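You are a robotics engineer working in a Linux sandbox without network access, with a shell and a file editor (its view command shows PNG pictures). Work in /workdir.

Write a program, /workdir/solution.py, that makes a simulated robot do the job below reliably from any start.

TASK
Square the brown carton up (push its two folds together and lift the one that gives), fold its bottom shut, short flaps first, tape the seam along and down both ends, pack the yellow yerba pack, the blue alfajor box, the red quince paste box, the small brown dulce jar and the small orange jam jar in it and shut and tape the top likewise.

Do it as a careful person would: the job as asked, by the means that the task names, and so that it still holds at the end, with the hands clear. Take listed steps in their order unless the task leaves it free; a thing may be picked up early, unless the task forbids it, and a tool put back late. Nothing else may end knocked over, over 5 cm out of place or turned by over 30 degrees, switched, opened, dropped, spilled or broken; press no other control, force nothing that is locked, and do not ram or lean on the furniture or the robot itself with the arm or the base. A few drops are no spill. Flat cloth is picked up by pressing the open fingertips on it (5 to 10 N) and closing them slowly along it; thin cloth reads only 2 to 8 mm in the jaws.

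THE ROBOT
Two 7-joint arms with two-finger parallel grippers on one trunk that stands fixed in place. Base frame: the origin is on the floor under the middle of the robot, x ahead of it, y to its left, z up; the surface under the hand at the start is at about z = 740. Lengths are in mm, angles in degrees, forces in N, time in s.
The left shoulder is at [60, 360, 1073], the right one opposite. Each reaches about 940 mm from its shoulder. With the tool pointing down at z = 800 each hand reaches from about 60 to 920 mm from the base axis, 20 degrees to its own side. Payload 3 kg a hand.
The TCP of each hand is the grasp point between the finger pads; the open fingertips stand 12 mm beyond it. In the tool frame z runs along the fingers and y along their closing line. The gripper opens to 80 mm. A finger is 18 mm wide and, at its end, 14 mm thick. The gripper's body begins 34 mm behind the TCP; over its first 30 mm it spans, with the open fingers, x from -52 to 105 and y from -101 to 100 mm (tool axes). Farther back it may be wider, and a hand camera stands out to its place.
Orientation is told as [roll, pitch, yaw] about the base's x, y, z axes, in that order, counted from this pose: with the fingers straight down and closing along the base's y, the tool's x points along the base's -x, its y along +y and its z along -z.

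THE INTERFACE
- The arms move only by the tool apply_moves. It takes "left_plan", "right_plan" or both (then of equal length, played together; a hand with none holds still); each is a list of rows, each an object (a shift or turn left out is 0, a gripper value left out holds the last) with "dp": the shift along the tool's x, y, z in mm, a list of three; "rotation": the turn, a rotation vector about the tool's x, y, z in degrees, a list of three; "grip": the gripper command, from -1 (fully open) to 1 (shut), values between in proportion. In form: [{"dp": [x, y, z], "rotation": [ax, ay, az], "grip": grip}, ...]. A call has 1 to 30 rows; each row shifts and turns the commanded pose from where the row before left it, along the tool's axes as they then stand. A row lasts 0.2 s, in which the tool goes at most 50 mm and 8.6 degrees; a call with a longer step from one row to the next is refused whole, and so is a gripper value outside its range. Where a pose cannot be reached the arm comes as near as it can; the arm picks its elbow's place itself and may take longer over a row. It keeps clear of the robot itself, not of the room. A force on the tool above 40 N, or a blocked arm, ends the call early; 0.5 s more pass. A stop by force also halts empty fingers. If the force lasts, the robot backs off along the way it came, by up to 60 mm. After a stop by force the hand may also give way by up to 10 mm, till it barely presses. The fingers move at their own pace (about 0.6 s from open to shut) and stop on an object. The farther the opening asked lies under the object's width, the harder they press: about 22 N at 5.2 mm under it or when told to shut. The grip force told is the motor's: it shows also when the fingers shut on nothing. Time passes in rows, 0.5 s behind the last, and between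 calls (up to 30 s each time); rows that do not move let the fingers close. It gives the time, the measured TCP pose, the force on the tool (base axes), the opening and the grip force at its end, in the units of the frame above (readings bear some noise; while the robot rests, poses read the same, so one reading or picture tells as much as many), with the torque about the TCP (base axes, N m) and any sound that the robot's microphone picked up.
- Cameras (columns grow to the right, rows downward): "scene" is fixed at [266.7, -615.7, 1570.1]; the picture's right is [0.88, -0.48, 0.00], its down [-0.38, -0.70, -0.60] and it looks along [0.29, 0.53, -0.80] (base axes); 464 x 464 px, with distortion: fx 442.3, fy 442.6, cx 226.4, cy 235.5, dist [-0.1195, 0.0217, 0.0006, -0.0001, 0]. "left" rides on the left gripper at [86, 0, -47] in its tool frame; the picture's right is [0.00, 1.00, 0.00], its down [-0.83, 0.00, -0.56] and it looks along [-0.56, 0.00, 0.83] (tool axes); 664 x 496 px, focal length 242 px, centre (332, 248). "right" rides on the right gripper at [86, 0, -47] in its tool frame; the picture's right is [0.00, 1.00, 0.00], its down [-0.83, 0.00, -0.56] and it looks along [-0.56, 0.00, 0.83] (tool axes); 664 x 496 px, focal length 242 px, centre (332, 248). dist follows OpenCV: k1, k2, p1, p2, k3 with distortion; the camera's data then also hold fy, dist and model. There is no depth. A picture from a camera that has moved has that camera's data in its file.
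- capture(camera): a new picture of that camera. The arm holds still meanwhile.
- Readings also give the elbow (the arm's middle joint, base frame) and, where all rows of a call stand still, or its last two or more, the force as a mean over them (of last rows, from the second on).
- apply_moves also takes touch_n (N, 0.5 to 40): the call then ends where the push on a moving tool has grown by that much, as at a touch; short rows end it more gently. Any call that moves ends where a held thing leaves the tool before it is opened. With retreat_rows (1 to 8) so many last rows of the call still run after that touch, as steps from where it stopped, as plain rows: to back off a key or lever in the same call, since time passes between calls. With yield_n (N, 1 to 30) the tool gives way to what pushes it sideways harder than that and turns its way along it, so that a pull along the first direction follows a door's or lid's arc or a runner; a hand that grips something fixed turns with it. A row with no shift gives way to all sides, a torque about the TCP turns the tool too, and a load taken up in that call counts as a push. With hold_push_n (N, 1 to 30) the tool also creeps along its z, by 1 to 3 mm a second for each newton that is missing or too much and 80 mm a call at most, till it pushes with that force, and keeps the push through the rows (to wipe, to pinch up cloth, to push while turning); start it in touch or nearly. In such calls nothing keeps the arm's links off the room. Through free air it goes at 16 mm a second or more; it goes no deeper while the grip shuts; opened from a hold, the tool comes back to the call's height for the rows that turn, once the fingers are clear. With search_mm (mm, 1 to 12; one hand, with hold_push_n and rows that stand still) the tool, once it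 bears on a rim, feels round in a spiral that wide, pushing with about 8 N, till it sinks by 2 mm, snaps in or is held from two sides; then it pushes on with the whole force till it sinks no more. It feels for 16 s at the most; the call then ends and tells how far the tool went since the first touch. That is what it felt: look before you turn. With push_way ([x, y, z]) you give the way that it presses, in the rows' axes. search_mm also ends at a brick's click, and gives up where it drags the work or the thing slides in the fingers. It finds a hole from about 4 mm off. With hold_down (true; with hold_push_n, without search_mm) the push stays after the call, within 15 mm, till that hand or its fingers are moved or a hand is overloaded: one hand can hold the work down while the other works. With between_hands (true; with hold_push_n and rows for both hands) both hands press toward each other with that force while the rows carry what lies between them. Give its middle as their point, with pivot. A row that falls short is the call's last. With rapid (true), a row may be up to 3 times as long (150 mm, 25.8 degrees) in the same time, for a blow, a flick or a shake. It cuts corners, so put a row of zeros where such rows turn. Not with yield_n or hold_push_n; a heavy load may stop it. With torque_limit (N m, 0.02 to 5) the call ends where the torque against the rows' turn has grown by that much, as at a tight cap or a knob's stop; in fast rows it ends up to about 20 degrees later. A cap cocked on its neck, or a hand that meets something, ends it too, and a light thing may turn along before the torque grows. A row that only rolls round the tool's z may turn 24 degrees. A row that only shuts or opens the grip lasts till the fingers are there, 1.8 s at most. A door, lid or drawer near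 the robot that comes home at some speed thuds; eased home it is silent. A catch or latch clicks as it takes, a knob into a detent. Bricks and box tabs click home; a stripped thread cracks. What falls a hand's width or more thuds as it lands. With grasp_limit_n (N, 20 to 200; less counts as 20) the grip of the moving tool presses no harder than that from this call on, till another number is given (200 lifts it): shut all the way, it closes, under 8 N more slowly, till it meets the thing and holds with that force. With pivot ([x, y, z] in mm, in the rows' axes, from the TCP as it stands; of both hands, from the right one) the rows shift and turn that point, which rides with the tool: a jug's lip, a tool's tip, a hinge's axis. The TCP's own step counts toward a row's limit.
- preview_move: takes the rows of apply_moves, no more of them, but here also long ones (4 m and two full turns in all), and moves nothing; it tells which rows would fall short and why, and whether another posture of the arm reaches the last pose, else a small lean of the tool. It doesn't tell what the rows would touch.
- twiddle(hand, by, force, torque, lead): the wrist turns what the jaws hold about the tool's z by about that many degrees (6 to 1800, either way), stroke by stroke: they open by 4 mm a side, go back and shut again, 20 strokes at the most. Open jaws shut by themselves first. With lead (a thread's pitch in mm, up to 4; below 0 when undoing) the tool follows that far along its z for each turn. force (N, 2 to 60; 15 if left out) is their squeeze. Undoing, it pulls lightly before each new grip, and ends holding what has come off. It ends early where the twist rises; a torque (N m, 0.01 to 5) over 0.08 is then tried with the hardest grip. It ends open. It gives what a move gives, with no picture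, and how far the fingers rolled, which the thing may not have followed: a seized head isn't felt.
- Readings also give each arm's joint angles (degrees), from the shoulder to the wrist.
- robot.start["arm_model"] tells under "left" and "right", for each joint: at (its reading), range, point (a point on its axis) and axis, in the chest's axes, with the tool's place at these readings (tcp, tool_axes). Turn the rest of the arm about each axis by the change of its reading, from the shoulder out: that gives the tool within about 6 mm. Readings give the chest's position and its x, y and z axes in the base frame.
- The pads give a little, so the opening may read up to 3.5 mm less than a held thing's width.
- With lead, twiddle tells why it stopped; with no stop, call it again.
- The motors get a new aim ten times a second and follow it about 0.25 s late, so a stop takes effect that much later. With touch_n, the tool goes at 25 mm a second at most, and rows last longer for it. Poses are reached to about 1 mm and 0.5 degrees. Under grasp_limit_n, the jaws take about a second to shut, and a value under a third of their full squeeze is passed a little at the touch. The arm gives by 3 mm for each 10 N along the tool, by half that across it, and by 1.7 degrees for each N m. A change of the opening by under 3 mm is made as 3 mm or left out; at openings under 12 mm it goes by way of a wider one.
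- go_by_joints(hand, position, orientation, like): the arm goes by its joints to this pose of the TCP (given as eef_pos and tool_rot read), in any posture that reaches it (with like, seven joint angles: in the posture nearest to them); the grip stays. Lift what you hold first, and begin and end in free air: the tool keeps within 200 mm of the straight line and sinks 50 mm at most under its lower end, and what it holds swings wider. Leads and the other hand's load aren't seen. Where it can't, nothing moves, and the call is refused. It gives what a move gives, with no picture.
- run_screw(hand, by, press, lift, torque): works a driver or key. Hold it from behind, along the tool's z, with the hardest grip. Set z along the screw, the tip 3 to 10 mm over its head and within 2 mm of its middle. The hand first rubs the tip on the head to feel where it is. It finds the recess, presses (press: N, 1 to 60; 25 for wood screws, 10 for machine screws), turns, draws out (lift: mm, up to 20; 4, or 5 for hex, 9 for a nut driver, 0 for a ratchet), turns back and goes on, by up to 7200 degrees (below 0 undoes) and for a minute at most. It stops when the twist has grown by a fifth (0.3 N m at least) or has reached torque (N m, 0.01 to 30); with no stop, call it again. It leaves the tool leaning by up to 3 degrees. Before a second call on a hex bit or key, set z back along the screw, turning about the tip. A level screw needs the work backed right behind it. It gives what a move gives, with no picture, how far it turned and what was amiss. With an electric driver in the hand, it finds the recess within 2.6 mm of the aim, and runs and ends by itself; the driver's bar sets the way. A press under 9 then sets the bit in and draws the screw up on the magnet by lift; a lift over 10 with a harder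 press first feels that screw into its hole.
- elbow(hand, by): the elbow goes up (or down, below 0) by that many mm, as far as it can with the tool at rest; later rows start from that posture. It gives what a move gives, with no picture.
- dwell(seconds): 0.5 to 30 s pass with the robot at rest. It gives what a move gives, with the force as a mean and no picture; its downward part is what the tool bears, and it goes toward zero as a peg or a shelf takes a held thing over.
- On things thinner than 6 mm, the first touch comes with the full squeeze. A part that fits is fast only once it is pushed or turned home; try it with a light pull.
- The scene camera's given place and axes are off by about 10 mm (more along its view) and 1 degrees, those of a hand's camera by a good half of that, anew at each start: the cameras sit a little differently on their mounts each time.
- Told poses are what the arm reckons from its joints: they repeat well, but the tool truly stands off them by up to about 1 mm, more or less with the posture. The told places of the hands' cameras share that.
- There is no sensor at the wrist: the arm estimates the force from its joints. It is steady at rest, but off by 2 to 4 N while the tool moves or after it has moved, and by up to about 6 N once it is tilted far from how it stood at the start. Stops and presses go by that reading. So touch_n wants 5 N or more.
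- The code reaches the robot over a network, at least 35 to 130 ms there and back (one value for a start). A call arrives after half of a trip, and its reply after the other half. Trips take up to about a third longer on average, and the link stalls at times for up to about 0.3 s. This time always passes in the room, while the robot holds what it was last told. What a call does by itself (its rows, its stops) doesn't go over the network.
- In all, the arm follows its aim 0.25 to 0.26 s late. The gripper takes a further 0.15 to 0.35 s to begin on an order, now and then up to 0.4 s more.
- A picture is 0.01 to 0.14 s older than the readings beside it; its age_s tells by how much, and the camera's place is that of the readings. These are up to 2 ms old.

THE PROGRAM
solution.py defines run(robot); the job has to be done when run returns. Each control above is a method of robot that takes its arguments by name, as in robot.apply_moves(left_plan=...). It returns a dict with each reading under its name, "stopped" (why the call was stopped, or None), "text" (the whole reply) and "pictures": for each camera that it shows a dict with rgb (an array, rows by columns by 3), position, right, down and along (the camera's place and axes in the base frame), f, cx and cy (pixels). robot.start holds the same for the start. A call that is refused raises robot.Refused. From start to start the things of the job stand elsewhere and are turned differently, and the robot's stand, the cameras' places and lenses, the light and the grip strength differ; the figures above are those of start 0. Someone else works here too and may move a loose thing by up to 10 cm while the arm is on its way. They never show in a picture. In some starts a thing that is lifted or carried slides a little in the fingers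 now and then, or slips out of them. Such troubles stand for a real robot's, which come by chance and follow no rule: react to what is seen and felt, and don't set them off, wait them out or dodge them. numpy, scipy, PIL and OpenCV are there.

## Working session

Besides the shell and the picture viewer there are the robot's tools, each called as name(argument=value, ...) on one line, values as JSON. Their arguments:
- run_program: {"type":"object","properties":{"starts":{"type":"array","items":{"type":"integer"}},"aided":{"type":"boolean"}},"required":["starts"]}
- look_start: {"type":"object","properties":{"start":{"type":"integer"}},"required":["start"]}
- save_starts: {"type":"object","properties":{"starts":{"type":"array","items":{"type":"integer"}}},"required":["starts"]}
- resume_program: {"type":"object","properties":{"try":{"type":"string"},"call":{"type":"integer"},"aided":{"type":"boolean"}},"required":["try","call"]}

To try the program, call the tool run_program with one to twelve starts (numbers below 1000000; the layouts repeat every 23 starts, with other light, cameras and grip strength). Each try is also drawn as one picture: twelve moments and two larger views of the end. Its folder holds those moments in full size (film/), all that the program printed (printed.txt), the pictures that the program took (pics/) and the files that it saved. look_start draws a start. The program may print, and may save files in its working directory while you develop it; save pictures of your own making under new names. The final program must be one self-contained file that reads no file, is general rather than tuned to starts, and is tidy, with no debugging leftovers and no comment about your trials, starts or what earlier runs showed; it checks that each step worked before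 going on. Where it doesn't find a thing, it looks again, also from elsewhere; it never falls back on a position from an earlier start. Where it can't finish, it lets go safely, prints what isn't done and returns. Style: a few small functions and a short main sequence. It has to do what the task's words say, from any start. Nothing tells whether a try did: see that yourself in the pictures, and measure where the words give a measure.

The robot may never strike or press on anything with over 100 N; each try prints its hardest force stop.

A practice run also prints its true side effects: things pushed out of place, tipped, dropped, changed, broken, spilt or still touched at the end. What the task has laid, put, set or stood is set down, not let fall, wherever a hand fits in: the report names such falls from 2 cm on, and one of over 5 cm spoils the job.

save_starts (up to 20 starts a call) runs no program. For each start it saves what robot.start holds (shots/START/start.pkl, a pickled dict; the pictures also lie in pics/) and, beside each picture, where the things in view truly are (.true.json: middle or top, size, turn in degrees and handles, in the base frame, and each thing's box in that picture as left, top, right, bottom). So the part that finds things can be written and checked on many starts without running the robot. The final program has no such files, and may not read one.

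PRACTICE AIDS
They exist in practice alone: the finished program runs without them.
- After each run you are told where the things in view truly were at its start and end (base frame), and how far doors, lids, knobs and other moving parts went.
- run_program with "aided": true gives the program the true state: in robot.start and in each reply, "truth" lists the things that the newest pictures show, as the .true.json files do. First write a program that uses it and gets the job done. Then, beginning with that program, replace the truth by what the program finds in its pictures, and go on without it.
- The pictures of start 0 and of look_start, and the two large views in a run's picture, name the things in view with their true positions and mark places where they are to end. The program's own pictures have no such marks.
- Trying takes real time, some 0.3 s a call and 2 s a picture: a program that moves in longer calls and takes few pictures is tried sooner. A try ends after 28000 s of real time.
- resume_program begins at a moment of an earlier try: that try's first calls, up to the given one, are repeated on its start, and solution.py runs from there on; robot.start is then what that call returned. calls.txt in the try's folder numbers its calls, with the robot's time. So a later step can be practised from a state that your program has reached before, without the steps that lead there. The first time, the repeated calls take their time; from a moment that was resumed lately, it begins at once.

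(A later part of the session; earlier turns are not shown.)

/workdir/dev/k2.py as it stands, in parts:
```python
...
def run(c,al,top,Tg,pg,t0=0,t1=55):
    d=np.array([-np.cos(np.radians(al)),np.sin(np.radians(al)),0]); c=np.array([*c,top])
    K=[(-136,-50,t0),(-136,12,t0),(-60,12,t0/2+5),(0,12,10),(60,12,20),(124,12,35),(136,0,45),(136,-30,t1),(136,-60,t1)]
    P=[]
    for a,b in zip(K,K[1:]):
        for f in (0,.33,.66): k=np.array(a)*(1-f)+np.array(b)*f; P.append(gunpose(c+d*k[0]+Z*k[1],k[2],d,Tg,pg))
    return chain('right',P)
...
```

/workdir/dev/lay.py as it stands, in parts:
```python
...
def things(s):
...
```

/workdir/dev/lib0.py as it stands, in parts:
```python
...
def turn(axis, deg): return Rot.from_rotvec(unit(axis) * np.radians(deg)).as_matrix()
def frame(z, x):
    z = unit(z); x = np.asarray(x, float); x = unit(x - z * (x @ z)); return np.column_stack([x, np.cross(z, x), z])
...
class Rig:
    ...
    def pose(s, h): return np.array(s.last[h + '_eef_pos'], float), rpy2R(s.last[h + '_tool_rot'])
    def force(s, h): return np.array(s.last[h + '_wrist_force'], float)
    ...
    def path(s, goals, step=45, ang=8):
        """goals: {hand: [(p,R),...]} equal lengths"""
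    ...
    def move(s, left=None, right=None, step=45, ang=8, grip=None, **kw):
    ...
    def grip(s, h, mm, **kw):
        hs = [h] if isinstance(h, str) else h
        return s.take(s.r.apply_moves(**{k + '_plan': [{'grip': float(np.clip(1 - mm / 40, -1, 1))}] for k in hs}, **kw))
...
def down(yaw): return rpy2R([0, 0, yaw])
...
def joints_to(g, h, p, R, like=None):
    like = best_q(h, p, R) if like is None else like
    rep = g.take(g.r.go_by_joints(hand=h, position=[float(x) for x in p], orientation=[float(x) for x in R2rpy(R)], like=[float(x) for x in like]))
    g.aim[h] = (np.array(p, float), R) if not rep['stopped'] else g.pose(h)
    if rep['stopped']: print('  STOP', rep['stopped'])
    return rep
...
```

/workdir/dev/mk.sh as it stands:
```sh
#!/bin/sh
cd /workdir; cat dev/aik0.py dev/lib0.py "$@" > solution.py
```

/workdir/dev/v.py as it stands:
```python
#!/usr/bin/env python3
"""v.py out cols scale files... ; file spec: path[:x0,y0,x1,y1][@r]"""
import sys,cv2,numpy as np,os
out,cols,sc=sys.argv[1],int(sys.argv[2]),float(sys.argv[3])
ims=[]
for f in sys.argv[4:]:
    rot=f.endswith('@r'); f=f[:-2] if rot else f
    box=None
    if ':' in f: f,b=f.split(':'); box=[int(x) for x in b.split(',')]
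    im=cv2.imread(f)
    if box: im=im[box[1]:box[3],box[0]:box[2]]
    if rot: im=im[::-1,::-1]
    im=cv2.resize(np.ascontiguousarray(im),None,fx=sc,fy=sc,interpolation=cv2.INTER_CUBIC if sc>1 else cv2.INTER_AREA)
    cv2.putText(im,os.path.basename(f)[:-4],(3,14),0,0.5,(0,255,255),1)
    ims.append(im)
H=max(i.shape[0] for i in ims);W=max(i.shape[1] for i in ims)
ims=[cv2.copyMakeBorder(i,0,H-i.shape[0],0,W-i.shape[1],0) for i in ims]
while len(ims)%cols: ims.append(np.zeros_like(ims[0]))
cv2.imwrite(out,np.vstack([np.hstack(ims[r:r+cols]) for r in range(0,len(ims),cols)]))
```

View /workdir/dev/a.png

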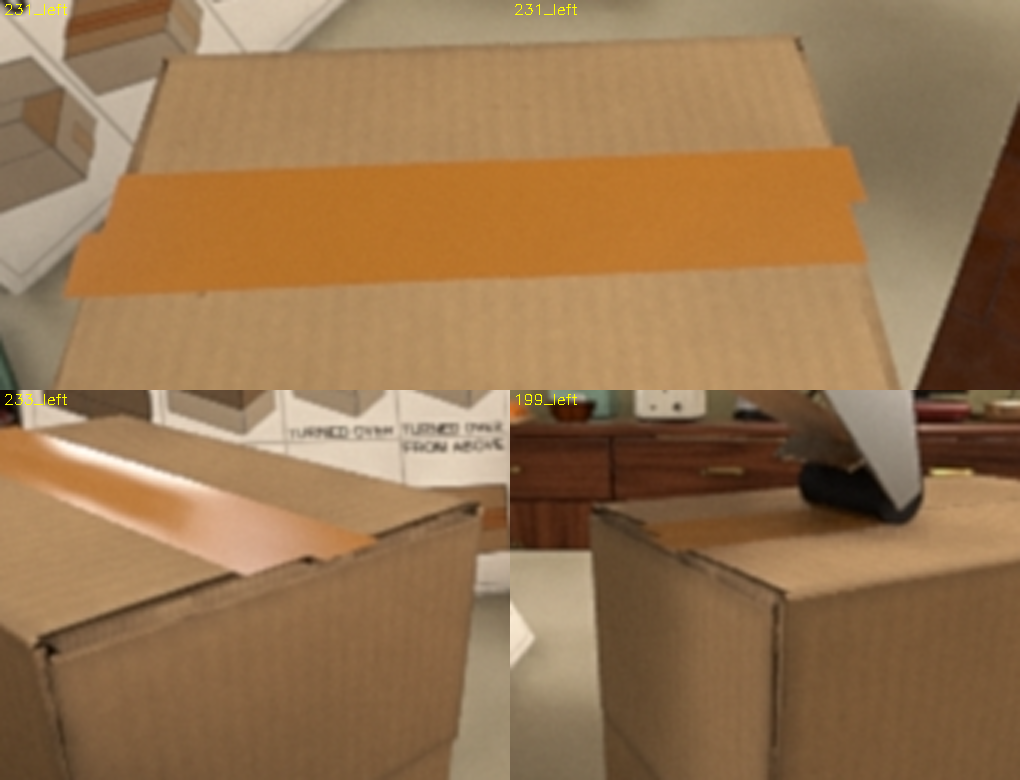

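resume_program(try="runs/028_start2", call=130, aided=true)

```text
start 2: the program ran to its end; ended at 343 s after 21 calls; force stops 0; side effects: parcel gun is still touched; picture: runs/032_start2/film.png
truly, at the start (base frame, mm): brown carton middle [560.0, -235.0, 742.0], turned -90.0 degrees; yellow yerba pack middle [721.0, 64.0, 775.0], turned -112.0 degrees; brown carton inside top [515.0, -235.0, 823.0], turned -90.0 degrees; blue alfajor box middle [806.0, 29.0, 771.0], turned -112.0 degrees; red quince paste box middle [596.0, 115.0, 767.0], turned -112.0 degrees; small brown dulce jar middle [671.0, 140.0, 779.0], turned -112.0 degrees; small orange jam jar middle [632.0, 44.0, 779.0], turned -112.0 degrees; brown carton front bottom flap middle [469.0, -235.0, 742.0], turned to 0.0 degrees (shut 90.0, open 0.0); brown carton left bottom flap middle [473.0, -195.0, 748.0], turned to 0.0 degrees (shut 90.0, open 0.0); brown carton back bottom flap middle [469.0, -395.0, 751.0], turned to 0.0 degrees (shut 90.0, open 0.0); brown carton left wall middle [560.0, -195.0, 748.0], turned to 2.0 degrees (shut 90.0, open 0.0); brown carton back wall middle [560.0, -395.0, 751.0], turned to 178.0 degrees (shut 90.0, open 0.0); brown carton front top flap middle [651.0, -235.0, 742.0], turned to 0.0 degrees (shut 90.0, open 0.0); brown carton left top flap middle [647.0, -195.0, 748.0], turned to 0.0 degrees (shut 90.0, open 0.0); brown carton back top flap middle [651.0, -395.0, 751.0], turned to 0.0 degrees (shut 90.0, open 0.0); green parts tray middle [709.0, 69.0, 746.0], turned -112.0 degrees
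truly, at the end (base frame, mm): brown carton middle [499.0, -128.0, 871.0], turned -151.0 degrees; yellow yerba pack middle [721.0, 64.0, 775.0], turned -112.0 degrees; brown carton inside top [540.0, -199.0, 916.0], turned -151.0 degrees; blue alfajor box middle [806.0, 29.0, 771.0], turned -112.0 degrees; red quince paste box middle [596.0, 115.0, 767.0], turned -112.0 degrees; small brown dulce jar middle [671.0, 140.0, 779.0], turned -112.0 degrees; small orange jam jar middle [632.0, 44.0, 779.0], turned -112.0 degrees; red tape gun middle [596.0, -147.0, 1077.0], turned -175.0 degrees; green parts tray middle [709.0, 69.0, 746.0], turned -112.0 degrees; brown carton left wall middle [643.0, -141.0, 871.0], turned to 87.6 degrees (shut 90.0, open 0.0); brown carton left bottom flap middle [607.0, -160.0, 918.0], turned to 90.0 degrees (shut 90.0, open 0.0); brown carton front bottom flap middle [519.0, -164.0, 922.0], turned to 90.3 degrees (shut 90.0, open 0.0); brown carton back bottom flap middle [554.0, -239.0, 922.0], turned to 90.3 degrees (shut 90.0, open 0.0); brown carton left top flap middle [643.0, -141.0, 784.0], turned to 0.1 degrees (shut 90.0, open 0.0); brown carton right bottom flap middle [467.0, -242.0, 918.0], turned to 90.0 degrees (shut 90.0, open 0.0); brown carton front top flap middle [499.0, -128.0, 780.0], turned to -1.3 degrees (shut 90.0, open 0.0)
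truly, parts that move: brown carton front bottom flap turns from 90 (shut) to 0 (open) degrees: 0 at the start, 0 to 90.3 on the way, 90.3 at the end; brown carton left bottom flap turns from 90 (shut) to 0 (open) degrees: 0 at the start, 0 to 90 on the way, 90 at the end; brown carton back bottom flap turns from 90 (shut) to 0 (open) degrees: 0 at the start, 0 to 90.3 on the way, 90.3 at the end; brown carton left wall turns from 90 (shut) to 0 (open) degrees: 2 at the start, 2 to 87.6 on the way, 87.6 at the end; brown carton back wall turns from 90 (shut) to 0 (open) degrees: 178 at the start, 92.4 to 178 on the way, 92.4 at the end; brown carton front top flap turns from 90 (shut) to 0 (open) degrees: 0 at the start, -1.3 to 1.4 on the way, -1.3 at the end; brown carton left top flap turns from 90 (shut) to 0 (open) degrees: 0 at the start, 0 to 0.1 on the way, 0.1 at the end; brown carton back top flap turns from 90 (shut) to 0 (open) degrees: 0 at the start, 0 to 0 on the way, 0 at the end
134 870 0 [ 1. -2. -3.] [ 1. -1. 17.] Bb=90 Bf=90  C[486, -121, 871] y-148 t90 T [-46.  17.   1.] 
132 870 0 [ 2. -2. -4.] [ 0. -1. 16.] Bb=90 Bf=90  C[486, -121, 871] y-148 t90 T [-45.  17.  -0.] 
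130 870 0 [ 3.  0. -4.] [ 0. -1. 16.] Bb=90 Bf=90  C[486, -121, 871] y-148 t90 T [-45.  18.   1.] 
128 870 0 [ 4. -1. -3.] [ 0. -0. 17.] Bb=90 Bf=90  C[486, -121, 871] y-148 t90 T [-45.  18.   0.] 
128 880 0 [ 2.  0. -6.] [ 0. -1. 17.] Bb=90 Bf=90  C[486, -121, 871] y-148 t90 T [-45.  18.   0.] ['heard: rip']
128 900 0 [ 4. -0. -6.] [-0. -1. 17.] Bb=90 Bf=90  C[486, -121, 871] y-148 t90 T [-45.  17.   0.] ['heard: rip']
128 915 0 [ 4. -3. -6.] [-1. -0. 17.] Bb=90 Bf=90  C[486, -121, 871] y-148 t90 T [-45.  17.   0.] ['heard: rip']
128 924 0 [ 3. -0. -3.] [-1. -1. 17.] Bb=90 Bf=90  C[486, -121, 871] y-148 t90 T [-45.  17.   1.] ['heard: rip']
127 928 0 [ 2. -2. -3.] [-1. -1. 17.] Bb=90 Bf=90  C[486, -121, 871] y-148 t90 T [-45.  17.   0.] 
126 931 0 [ 2. -0. -4.] [-1. -1. 17.] Bb=90 Bf=90  C[486, -121, 871] y-148 t90 T [-46.  17.   1.] 
124 933 0 [ 3. -1. -3.] [-1. -1. 17.] Bb=90 Bf=90  C[486, -121, 871] y-148 t90 T [-46.  18.  -0.] 
122 934 0 [ 1. -1. -2.] [-1. -1. 17.] Bb=90 Bf=90  C[486, -121, 871] y-148 t90 T [-45.  18.   1.] 
120 934 0 [ 2. -1.  2.] [-1. -1. 17.] Bb=90 Bf=90  C[486, -121, 871] y-148 t90 T [-45.  17.   0.] 
110 934 0 [ 2. -1.  2.] [-1. -2. 16.] Bb=90 Bf=90  C[486, -121, 871] y-148 t90 T [-45.  18.   0.] 
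30 934 0 [-0. -0.  4.] [-0. -2. 16.] Bb=90 Bf=90  C[486, -121, 871] y-148 t90 T [-45.  17.   0.] ['heard: rip, rip']
Bb=90 Bf=90 Bl=90 Br=90 C[486, -120, 871] y-148 t90 Tr=0 w=88
Bb=90 Bf=90 Bl=90 C[499, -128, 871] y-151 t90 Tf=-1 Tl=0 Tr=0 w=88
```

```bash
cd /workdir; tail -8 runs/032_start2/calls.txt | tr '\n' ';'; python3 dev/v.py dev/a.png 1 2.5 $(ls runs/032_start2/pics/*left.png | tail -1):200,130,520,400
```

```text
144 331.4 s apply_moves;145 332.3 s apply_moves;146 333.3 s apply_moves;147 335.9 s apply_moves;148 337.6 s apply_moves;149 339.0 s apply_moves;150 342.9 s go_by_joints;151 343.1 s capture;
```

View /workdir/dev/a.png

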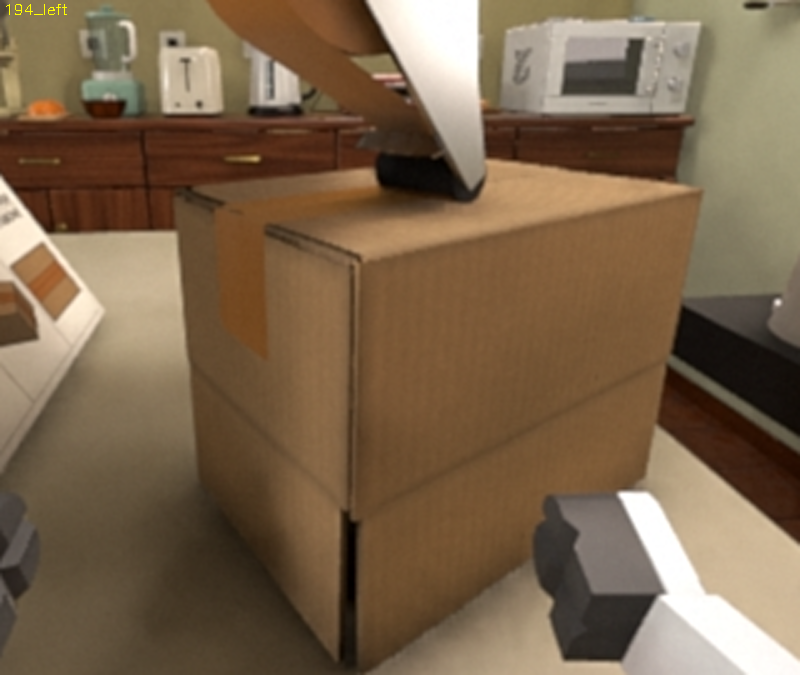

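```bash
cd /workdir; python3 dev/lay.py; python3 - <<'EOF'
import sys; sys.path.insert(0,'/workdir/dev')
from lay import things
for s in range(23):
    T=things(s); f=lambda n: (('%d,%d,%d'%(*T[n]['centre'][:2],T[n]['yaw'])) if n in T else '-')
    print(s,'C',f('brown carton'),'L',f('carton leaflet'),'T',f('green parts tray'),'G',f('red tape gun'))
EOF
```

```text
0 C 521,-183,-124 L 813,-251,-93 T 640,170,76 G 507,-537,-13
1 C 747,-172,-112 L - T 749,187,65 G -
2 C 560,-235,-90 L - T 709,69,-112 G -
3 C 610,-235,-90 L - T 572,92,158 G -
4 C 619,-287,-66 L - T - G -
5 C 598,-124,-78 L - T 664,219,-106 G 667,-528,-2
6 C 606,-113,-103 L - T 667,175,95 G 591,-530,14
7 C 621,-280,-86 L - T 656,90,-128 G 670,-659,22
8 C 495,-171,-89 L - T 627,184,124 G 578,-529,7
9 C 413,-165,-79 L 721,-226,-84 T 571,172,101 G 423,-575,16
10 C 499,-237,-63 L - T 657,93,169 G -
11 C 736,-260,-91 L - T 753,93,-8 G -
12 C - L - T - G -
13 C 645,-177,-79 L - T 741,165,-121 G -
14 C 587,-199,-96 L - T 540,83,-77 G 550,-625,19
15 C 577,-167,-92 L 865,-348,-100 T - G -
16 C 663,-274,-64 L - T 664,56,180 G -
17 C 474,-175,-94 L 724,-236,-89 T - G -
18 C 564,-245,-81 L - T 746,24,90 G -
19 C 651,-203,-90 L - T 672,156,13 G -
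20 C 617,-158,-88 L - T 679,165,56 G -
21 C 669,-41,-96 L - T 828,281,8 G -
22 C - L - T - G -
```

View /workdir/dev/a.png

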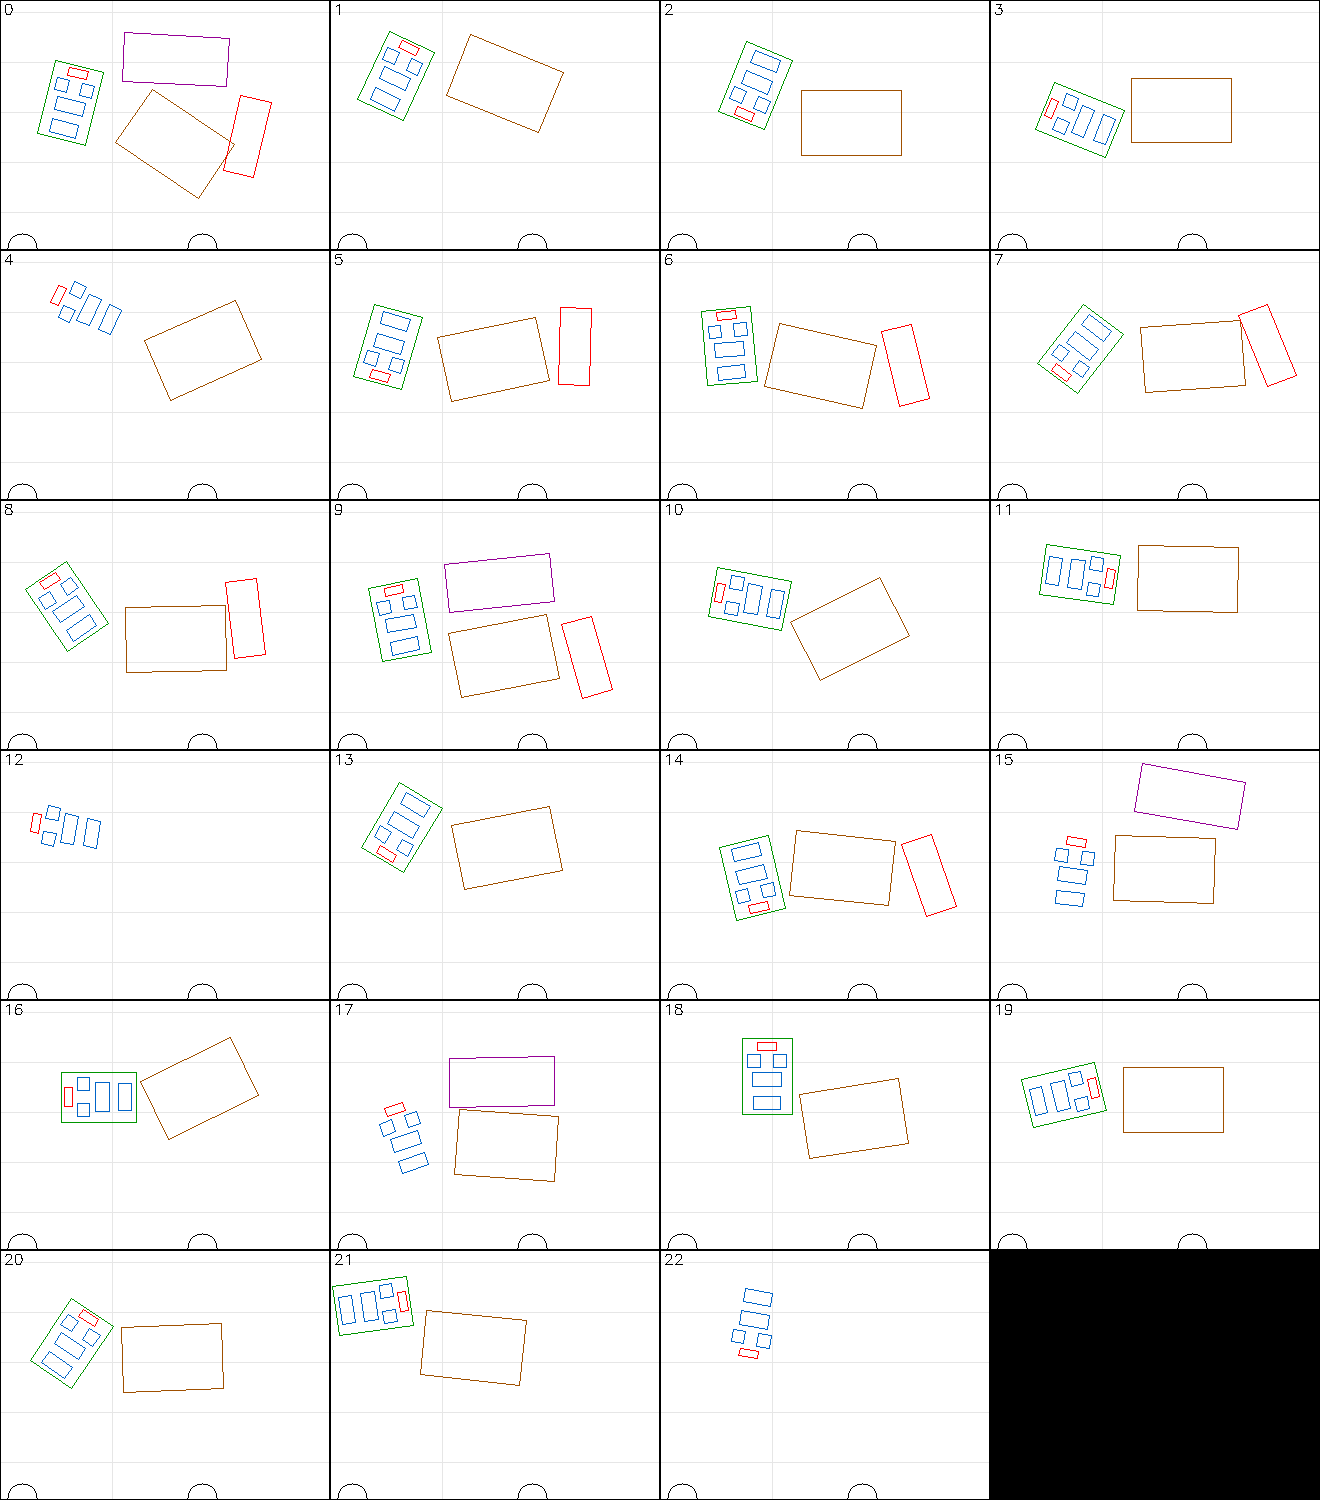

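```bash
cd /workdir; cat > dev/k4.py <<'EOF'
import sys; sys.path.insert(0,'/workdir/dev')
from k2 import *
pg=np.array([-45,-17,0.])
for lean in (0,15,30):
    l=np.radians(lean); Tg=frame([np.sin(l),0,-np.cos(l)],[-np.cos(l),0,-np.sin(l)])
    print('lean',lean,'alpha',list(range(-45,46,15)))
    for y in (-100,-250):
      for x in (450,550,600,650,700):
        print(x,y,' '.join('%3d'%min(run((x,y),al,top,Tg,pg,0,52)[0] for top in (921,843)) for al in range(-45,46,15)))
Tg=frame([0,0,-1],[-1,0,0]); b,p=run((650,-150),0,843,Tg,pg,0,52); print(b); print(p[::4].round())
EOF
time python3 dev/k4.py
```

```text
lean 0 alpha [-45, -30, -15, 0, 15, 30, 45]
450 -100  30  16  -1  -1  -1  -1  -1
550 -100  -1  24   7  -1  10  -1  -1
600 -100  -1  -1  16   5  17   1  -1
650 -100  -1  -1  -1  13  23   7  -1
700 -100  -1  -1  -1  -1  22  13  -1
450 -250  40  27  15   2  -1  -1  -1
550 -250  31  39  24   5  -1   3  -1
600 -250  -1  -1  29   9  -1  10  -1
650 -250  -1  -1  -1  16   5  18   1
700 -250  -1  -1  -1  -1  14  24   6
lean 15 alpha [-45, -30, -15, 0, 15, 30, 45]
450 -100  25   8  -1  -1  -1  -1   3
550 -100  25  19  -1   3   1  -1   1
600 -100  -1  -1   6   8   9  -1   1
650 -100  -1  -1  -1  12  16  -1  -1
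700 -100  -1  -1  -1  -1  23  -1  -1
450 -250  36  22   9  -1  -1  -1  -1
550 -250  41  33  17  -1  -1  -1  -1
600 -250  -1  26  21  -1  -1   2  -1
650 -250  -1  -1  -1   6   8   9  -1
700 -250  -1  -1  -1  -1  14  15  -1
lean 30 alpha [-45, -30, -15, 0, 15, 30, 45]
450 -100  15  -1  -1  -1   1  12  20
550 -100  30   7  -1   2  -1   9  27
600 -100  -1  -1  -1   9  -1   3  26
650 -100  -1  -1  -1  17  -1  -1  25
700 -100  -1  -1  -1  -1   1  -1  17
450 -250  30  16   0  -1  -1  -1   5
550 -250  43  26   4  -1  -1  -1   9
600 -250  -1  31   9  -1   1  -1   5
650 -250  -1  -1  -1  -1   9  -1   2
700 -250  -1  -1  -1  -1  17  -1  -1
15.420774093839668
[[-16.  64.  29.  62.  67.  78.  60.]
 [-10.  48.  15.  76.  81.  84.  56.]
 [-38.  37.  47. 107.  72.  71.  40.]
 [-64.  29.  70. 131.  75.  67.  20.]
 [-94.  23.  95. 153.  80.  69.  -8.]
 [-85.  26.  84. 158.  80.  66. -28.]]
real	0m8.428s
user	0m8.163s
sys	0m0.195s
```

```bash
cd /workdir; cat > dev/e19.py <<'EOF'
def run(robot):
    g = Rig(robot)
    P = np.array([470, 230., 740]); h = 'left'
    P = np.array([560, -400., 752.]); h = 'right'
    g.grip(h, 0)
    def probe(tag, R, lo):
        joints_to(g, h, P + Z * 220, R)
        g.move(**{h: (P + Z * (lo + 25), R)}, step=30)
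        rep = g.move(**{h: (P + Z * (lo - 45), R)}, step=5, touch_n=8)
        p, Q = g.pose(h); print(tag, 'tcp z', round(p[2] - 752, 1), 'F', g.force(h).round(0), 'T', rep[h + '_torque'], 'axes z', Q[2].round(3))
        g.move(**{h: (P + Z * 220, R)})
    Y = np.array([0, 1., 0]); X = np.array([1., 0, 0])
    probe('flat', down(0), 12)
    for a, lo in ((25, 15), (35, 35), (50, 60), (65, 85)): probe(f'cam {a}', turn(Y, -a) @ down(0), lo)
    for a, lo in ((50, 20), (60, 30), (70, 40)): probe(f'back {a}', turn(Y, -a) @ down(180), lo)
    for a, lo in ((30, 22), (45, 48), (60, 70)): probe(f'side {a}', turn(Y, -a) @ down(90), lo)
EOF
dev/mk.sh dev/e19.py
```

```text
(no output)
```

run_program(starts=[2])

```text
start 2: the program ran to its end; ended at 103 s after 46 calls; force stops 0; side effects: none; picture: runs/033_start2/film.png
truly, at the start (base frame, mm): brown carton middle [560.0, -235.0, 742.0], turned -90.0 degrees; yellow yerba pack middle [721.0, 64.0, 775.0], turned -112.0 degrees; brown carton inside top [515.0, -235.0, 823.0], turned -90.0 degrees; blue alfajor box middle [806.0, 29.0, 771.0], turned -112.0 degrees; red quince paste box middle [596.0, 115.0, 767.0], turned -112.0 degrees; small brown dulce jar middle [671.0, 140.0, 779.0], turned -112.0 degrees; small orange jam jar middle [632.0, 44.0, 779.0], turned -112.0 degrees; brown carton front bottom flap middle [469.0, -235.0, 742.0], turned to 0.0 degrees (shut 90.0, open 0.0); brown carton left bottom flap middle [473.0, -195.0, 748.0], turned to 0.0 degrees (shut 90.0, open 0.0); brown carton back bottom flap middle [469.0, -395.0, 751.0], turned to 0.0 degrees (shut 90.0, open 0.0); brown carton left wall middle [560.0, -195.0, 748.0], turned to 2.0 degrees (shut 90.0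, open 0.0); brown carton back wall middle [560.0, -395.0, 751.0], turned to 178.0 degrees (shut 90.0, open 0.0); brown carton front top flap middle [651.0, -235.0, 742.0], turned to 0.0 degrees (shut 90.0, open 0.0); brown carton left top flap middle [647.0, -195.0, 748.0], turned to 0.0 degrees (shut 90.0, open 0.0); brown carton back top flap middle [651.0, -395.0, 751.0], turned to 0.0 degrees (shut 90.0, open 0.0); green parts tray middle [709.0, 69.0, 746.0], turned -112.0 degrees
truly, at the end (base frame, mm): brown carton middle [559.0, -234.0, 742.0], turned -91.0 degrees; yellow yerba pack middle [721.0, 64.0, 775.0], turned -112.0 degrees; brown carton inside top [515.0, -234.0, 823.0], turned -91.0 degrees; blue alfajor box middle [806.0, 29.0, 771.0], turned -112.0 degrees; red quince paste box middle [596.0, 115.0, 767.0], turned -112.0 degrees; small brown dulce jar middle [671.0, 140.0, 779.0], turned -112.0 degrees; small orange jam jar middle [632.0, 44.0, 779.0], turned -112.0 degrees; brown carton back wall middle [558.0, -394.0, 751.0], turned to 178.0 degrees (shut 90.0, open 0.0); brown carton back top flap middle [649.0, -395.0, 751.0], turned to 0.0 degrees (shut 90.0, open 0.0); brown carton back bottom flap middle [466.0, -394.0, 751.0], turned to 0.4 degrees (shut 90.0, open 0.0); brown carton front top flap middle [651.0, -235.0, 742.0], turned to -0.0 degrees (shut 90.0, open 0.0); brown carton front bottom flap middle [468.0, -234.0, 742.0], turned to 0.0 degrees (shut 90.0, open 0.0); brown carton left wall middle [560.0, -194.0, 748.0], turned to 2.0 degrees (shut 90.0, open 0.0); red tape gun middle [579.0, -635.0, 769.0], turned 0.0 degrees; brown carton left top flap middle [647.0, -195.0, 748.0], turned to 0.1 degrees (shut 90.0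, open 0.0); brown carton left bottom flap middle [472.0, -194.0, 748.0], turned to 0.1 degrees (shut 90.0, open 0.0)
truly, parts that move: brown carton front bottom flap turns from 90 (shut) to 0 (open) degrees: 0 at the start, 0 to 0 on the way, 0 at the end; brown carton left bottom flap turns from 90 (shut) to 0 (open) degrees: 0 at the start, 0 to 0.1 on the way, 0.1 at the end; brown carton back bottom flap turns from 90 (shut) to 0 (open) degrees: 0 at the start, 0 to 0.4 on the way, 0.4 at the end; brown carton left wall turns from 90 (shut) to 0 (open) degrees: 2 at the start, 2 to 2 on the way, 2 at the end; brown carton back wall turns from 90 (shut) to 0 (open) degrees: 178 at the start, 178 to 178 on the way, 178 at the end; brown carton front top flap turns from 90 (shut) to 0 (open) degrees: 0 at the start, 0 to 0 on the way, -0 at the end; brown carton left top flap turns from 90 (shut) to 0 (open) degrees: 0 at the start, 0 to 0.1 on the way, 0.1 at the end; brown carton back top flap turns from 90 (shut) to 0 (open) degrees: 0 at the start, 0 to 0 on the way, 0 at the end
-0.08, 0.11, 0.06] axes z [-0.421  0.    -0.907]
  STOP 12 stopped in row 11 (right hand): the force on the tool changed by as much as was asked; the commanded pose now lies on the row's line, as far along as the tool got
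  short 12 right 24.8 0.1 [31.2, 33.5, -29.1, 130.8, 149.7, 18.4, -137.0]
cam 35 tcp z 14.8 F [-0.  2.  3.] T [-0.13, 0.29, 0.11] axes z [-0.572 -0.001 -0.82 ]
  STOP 16 stopped in row 11 (right hand): the force on the tool changed by as much as was asked; the commanded pose now lies on the row's line, as far along as the tool got
  short 16 right 24.6 0.6 [-112.9, -50.6, 121.1, 141.8, 160.3, 42.6, -121.1]
cam 50 tcp z 39.6 F [-0.  2.  2.] T [-0.15, 0.37, -0.09] axes z [-0.76   0.003 -0.649]
  short 19 right 55.5 0.3 [-89.6, -57.5, 98.9, 152.8, 164.0, 50.1, -112.2]
  short 20 right 82.1 3.5 [-114.6, -27.5, 113.8, 149.2, 163.6, 48.0, -145.8]
cam 65 tcp z 121.8 F [-0.  2.  1.] T [-0.25, 0.13, -0.2] axes z [-0.892  0.016 -0.452]
  short 24 right 40.0 0.2 [-109.6, -61.0, 121.8, 140.9, 163.8, 46.7, 66.1]
back 50 tcp z 15.0 F [-0.  2.  2.] T [-0.14, 0.26, -0.1] axes z [ 0.765  0.001 -0.644]
  short 27 right 66.0 0.2 [-96.4, -55.2, 106.0, 149.8, 163.5, 48.9, 65.0]
  short 28 right 133.6 0.3 [-97.1, -53.9, 106.5, 149.6, 163.9, 48.5, 63.3]
back 60 tcp z 118.6 F [-1.  3.  2.] T [-0.2, 0.32, -0.18] axes z [ 0.864 -0.001 -0.503]
  short 31 right 148.7 0.2 [-83.9, -53.1, 90.3, 154.8, 164.0, 49.0, 62.9]
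  short 33 right 191.7 2.1 [-90.1, -39.1, 92.6, 153.6, 164.5, 47.4, 48.6]
back 70 tcp z 186.5 F [-1.  3.  1.] T [-0.22, 0.3, -0.19] axes z [ 0.927 -0.005 -0.376]
  STOP 37 stopped in row 8 (right hand): the force on the tool changed by as much as was asked; the commanded pose now lies on the row's line, as far along as the tool got
  short 37 right 40.0 0.1 [44.8, 38.5, -39.7, 131.8, 132.2, 20.0, -202.0]
side 30 tcp z 17.0 F [0. 2. 1.] T [-0.02, 0.06, -0.01] axes z [-0.002 -0.5   -0.866]
  STOP 41 stopped in row 8 (right hand): the force on the tool changed by as much as was asked; the commanded pose now lies on the row's line, as far along as the tool got
  short 41 right 37.7 0.3 [99.2, -55.4, -120.1, 138.4, -156.3, 32.0, 15.0]
side 45 tcp z 40.7 F [-2.  2.  3.] T [-0.2, 0.25, -0.12] axes z [-0.002 -0.703 -0.711]
  short 44 right 17.9 0.6 [-99.0, -52.1, 107.6, 149.3, 164.0, 48.6, -209.2]
  short 45 right 79.8 1.0 [-100.2, -52.8, 109.0, 148.8, 164.4, 49.3, -208.7]
side 60 tcp z 104.8 F [-0.  2.  2.] T [-0.16, 0.32, -0.12] axes z [-0.007 -0.859 -0.512]
```

```bash
cd /workdir; grep "tcp z" runs/033_start2/printed.txt | head -3; python3 dev/v.py dev/a.png 2 3 runs/022_start2/pics/070_left.png:230,0,440,90@r runs/028_start2/pics/170_scene.png:100,100,240,220; ls runs/006_start0/pics runs/006_start0; head -c 600 runs/006_start0/T.json; cat runs/006_start0/solution.py | tail -22
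```

```text
flat tcp z 12.1 F [ 1. -0.  4.] T [0.08, 0.18, 0.03] axes z [ 0.     0.003 -1.   ]
cam 25 tcp z 14.9 F [-0. -0.  2.] T [-0.08, 0.11, 0.06] axes z [-0.421  0.    -0.907]
cam 35 tcp z 14.8 F [-0.  2.  3.] T [-0.13, 0.29, 0.11] axes z [-0.572 -0.001 -0.82 ]
runs/006_start0:
T.json
calls.txt
film
film.png
pics
printed.txt
solution.py

runs/006_start0/pics:
000_left.json
000_left.png
000_right.json
000_right.png
000_scene.json
000_scene.png
002_left.json
002_left.png
003_right.json
003_right.png
004_scene.json
004_scene.png
{"brown carton": {"name": "brown carton", "centre": [521.0, -183.0, 742.0], "size": [240.0, 101.0, 4.0], "yaw": -124.0, "tilt": 0, "foot_top_z": [740.0, 743.0]}, "yellow yerba pack": {"name": "yellow yerba pack", "centre": [627.0, 173.0, 775.0], "size": [115.0, 55.0, 60.0], "yaw": 76.0, "tilt": 0, "foot_top_z": [745.0, 805.0]}, "brown carton inside": {"name": "brown carton inside", "top": [484.0, -158.0, 823.0], "size": [228.0, 148.0], "yaw": -124.0}, "blue alfajor box": {"name": "blue alfajor box", "centre": [538.0, 196.0, 771.0], "size": [110.0, 52.0, 52.0], "yaw": 76.0, "tilt": 0, "foot_top        for h in P:
            e = np.linalg.norm(s.pose(h)[0] - P[h][-1][0])
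            ea = np.degrees(Rot.from_matrix(s.pose(h)[1].T @ P[h][-1][1]).magnitude())
            if e > 4 or ea > 2: print('  short', s.n, h, round(e, 1), round(ea, 1), s.last[h + '_joint angles'])
        return rep
    def grip(s, h, mm, **kw):
        hs = [h] if isinstance(h, str) else h
        return s.take(s.r.apply_moves(**{k + '_plan': [{'grip': float(np.clip(1 - mm / 40, -1, 1))}] for k in hs}, **kw))
    def cap(s, c):
        rep = s.take(s.r.capture(camera=c)); return rep['pictures'][c]
    def show(s, tag=''):
        L = s.last
        print(f"[{s.n}] {tag} t={L['time']}", *[f"| {h[0]} {L[h+'_eef_pos']} {L[h+'_tool_rot']} F{L[h+'_wrist_force']} o{L[h+'_opening']}" for h in ('left', 'right')])
def run(robot):
    g = Rig(robot); T = {}
    def cap(c):
        rep = robot.capture(camera=c)
        for t in rep['truth']: T[t['name']] = t
    g.move(left=look_pose(np.array([560,260,1230.]),[640,220,740],[-1,0,0]), right=look_pose(np.array([520,-380,1230.]),[600,-340,740],[-1,0,0]))
    g.show()
    cap('left'); cap('right'); cap('scene')
    json.dump(T, open('T.json', 'w'))
```

View /workdir/dev/a.png

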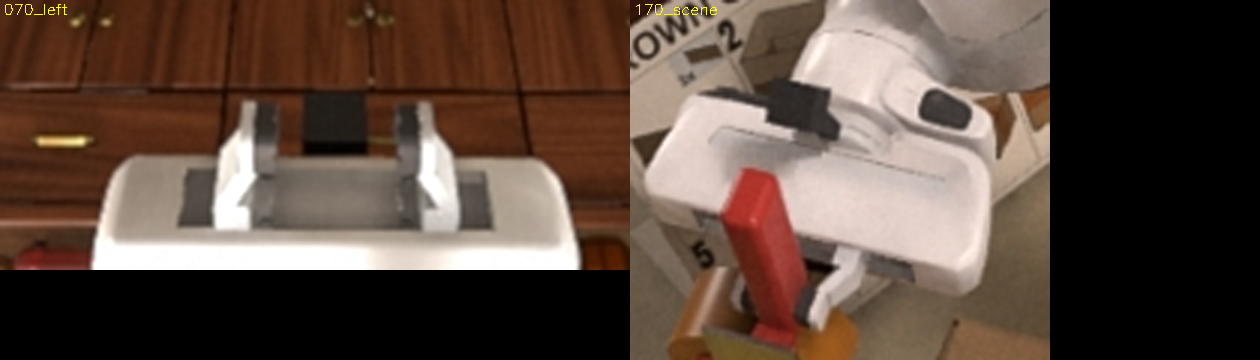

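```bash
cd /workdir; ls; ls dev; ls runs; wc -l dev/*.py
```

```text
dev
pics
runs
shots
solution.py
start0
a.png
aik.py
aik0.py
b.png
cam.py
clamp0.py
e1.py
e10.py
e11.py
e12.py
e13.py
e14.py
e15.py
e16.py
e17.py
e18.py
e19.py
e2.py
e3.py
e4.py
e5.py
e6.py
e7.py
e8.py
e9.py
flap0.py
gun0.py
k1.py
k2.py
k3.py
k4.py
kin.py
lay.py
lib0.py
m0.png
m1.png
mk.sh
mont.py
t.py
tape0.py
tr.py
v.py
variant.txt
002_start1
004_start0
005_start19
006_start0
006_start1
006_start10
006_start11
006_start2
006_start3
006_start4
006_start5
006_start6
006_start7
006_start8
006_start9
007_start2
008_start2
009_start2
009_start25
009_start48
010_start2
011_start2
012_start2
013_start2
014_start2
015_start2
016_start2
017_start2
018_start2
019_start2
020_start2
021_start2
022_start2
023_start2
024_start2
025_start2
026_start2
027_start2
028_start2
029_start2
030_start2
031_start2
032_start2
033_start2
   36 dev/aik.py
   30 dev/aik0.py
   28 dev/cam.py
   16 dev/clamp0.py
   15 dev/e1.py
   18 dev/e10.py
   35 dev/e11.py
   22 dev/e12.py
   25 dev/e13.py
   23 dev/e14.py
   17 dev/e15.py
   29 dev/e16.py
   12 dev/e17.py
    8 dev/e18.py
   16 dev/e19.py
   25 dev/e2.py
    9 dev/e3.py
   21 dev/e4.py
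   25 dev/e5.py
   18 dev/e6.py
   21 dev/e7.py
   21 dev/e8.py
   35 dev/e9.py
   21 dev/flap0.py
    8 dev/gun0.py
   14 dev/k1.py
   34 dev/k2.py
    9 dev/k3.py
   10 dev/k4.py
   48 dev/kin.py
   30 dev/lay.py
  114 dev/lib0.py
   12 dev/mont.py
   12 dev/t.py
    9 dev/tape0.py
   12 dev/tr.py
   19 dev/v.py
  857 total
```

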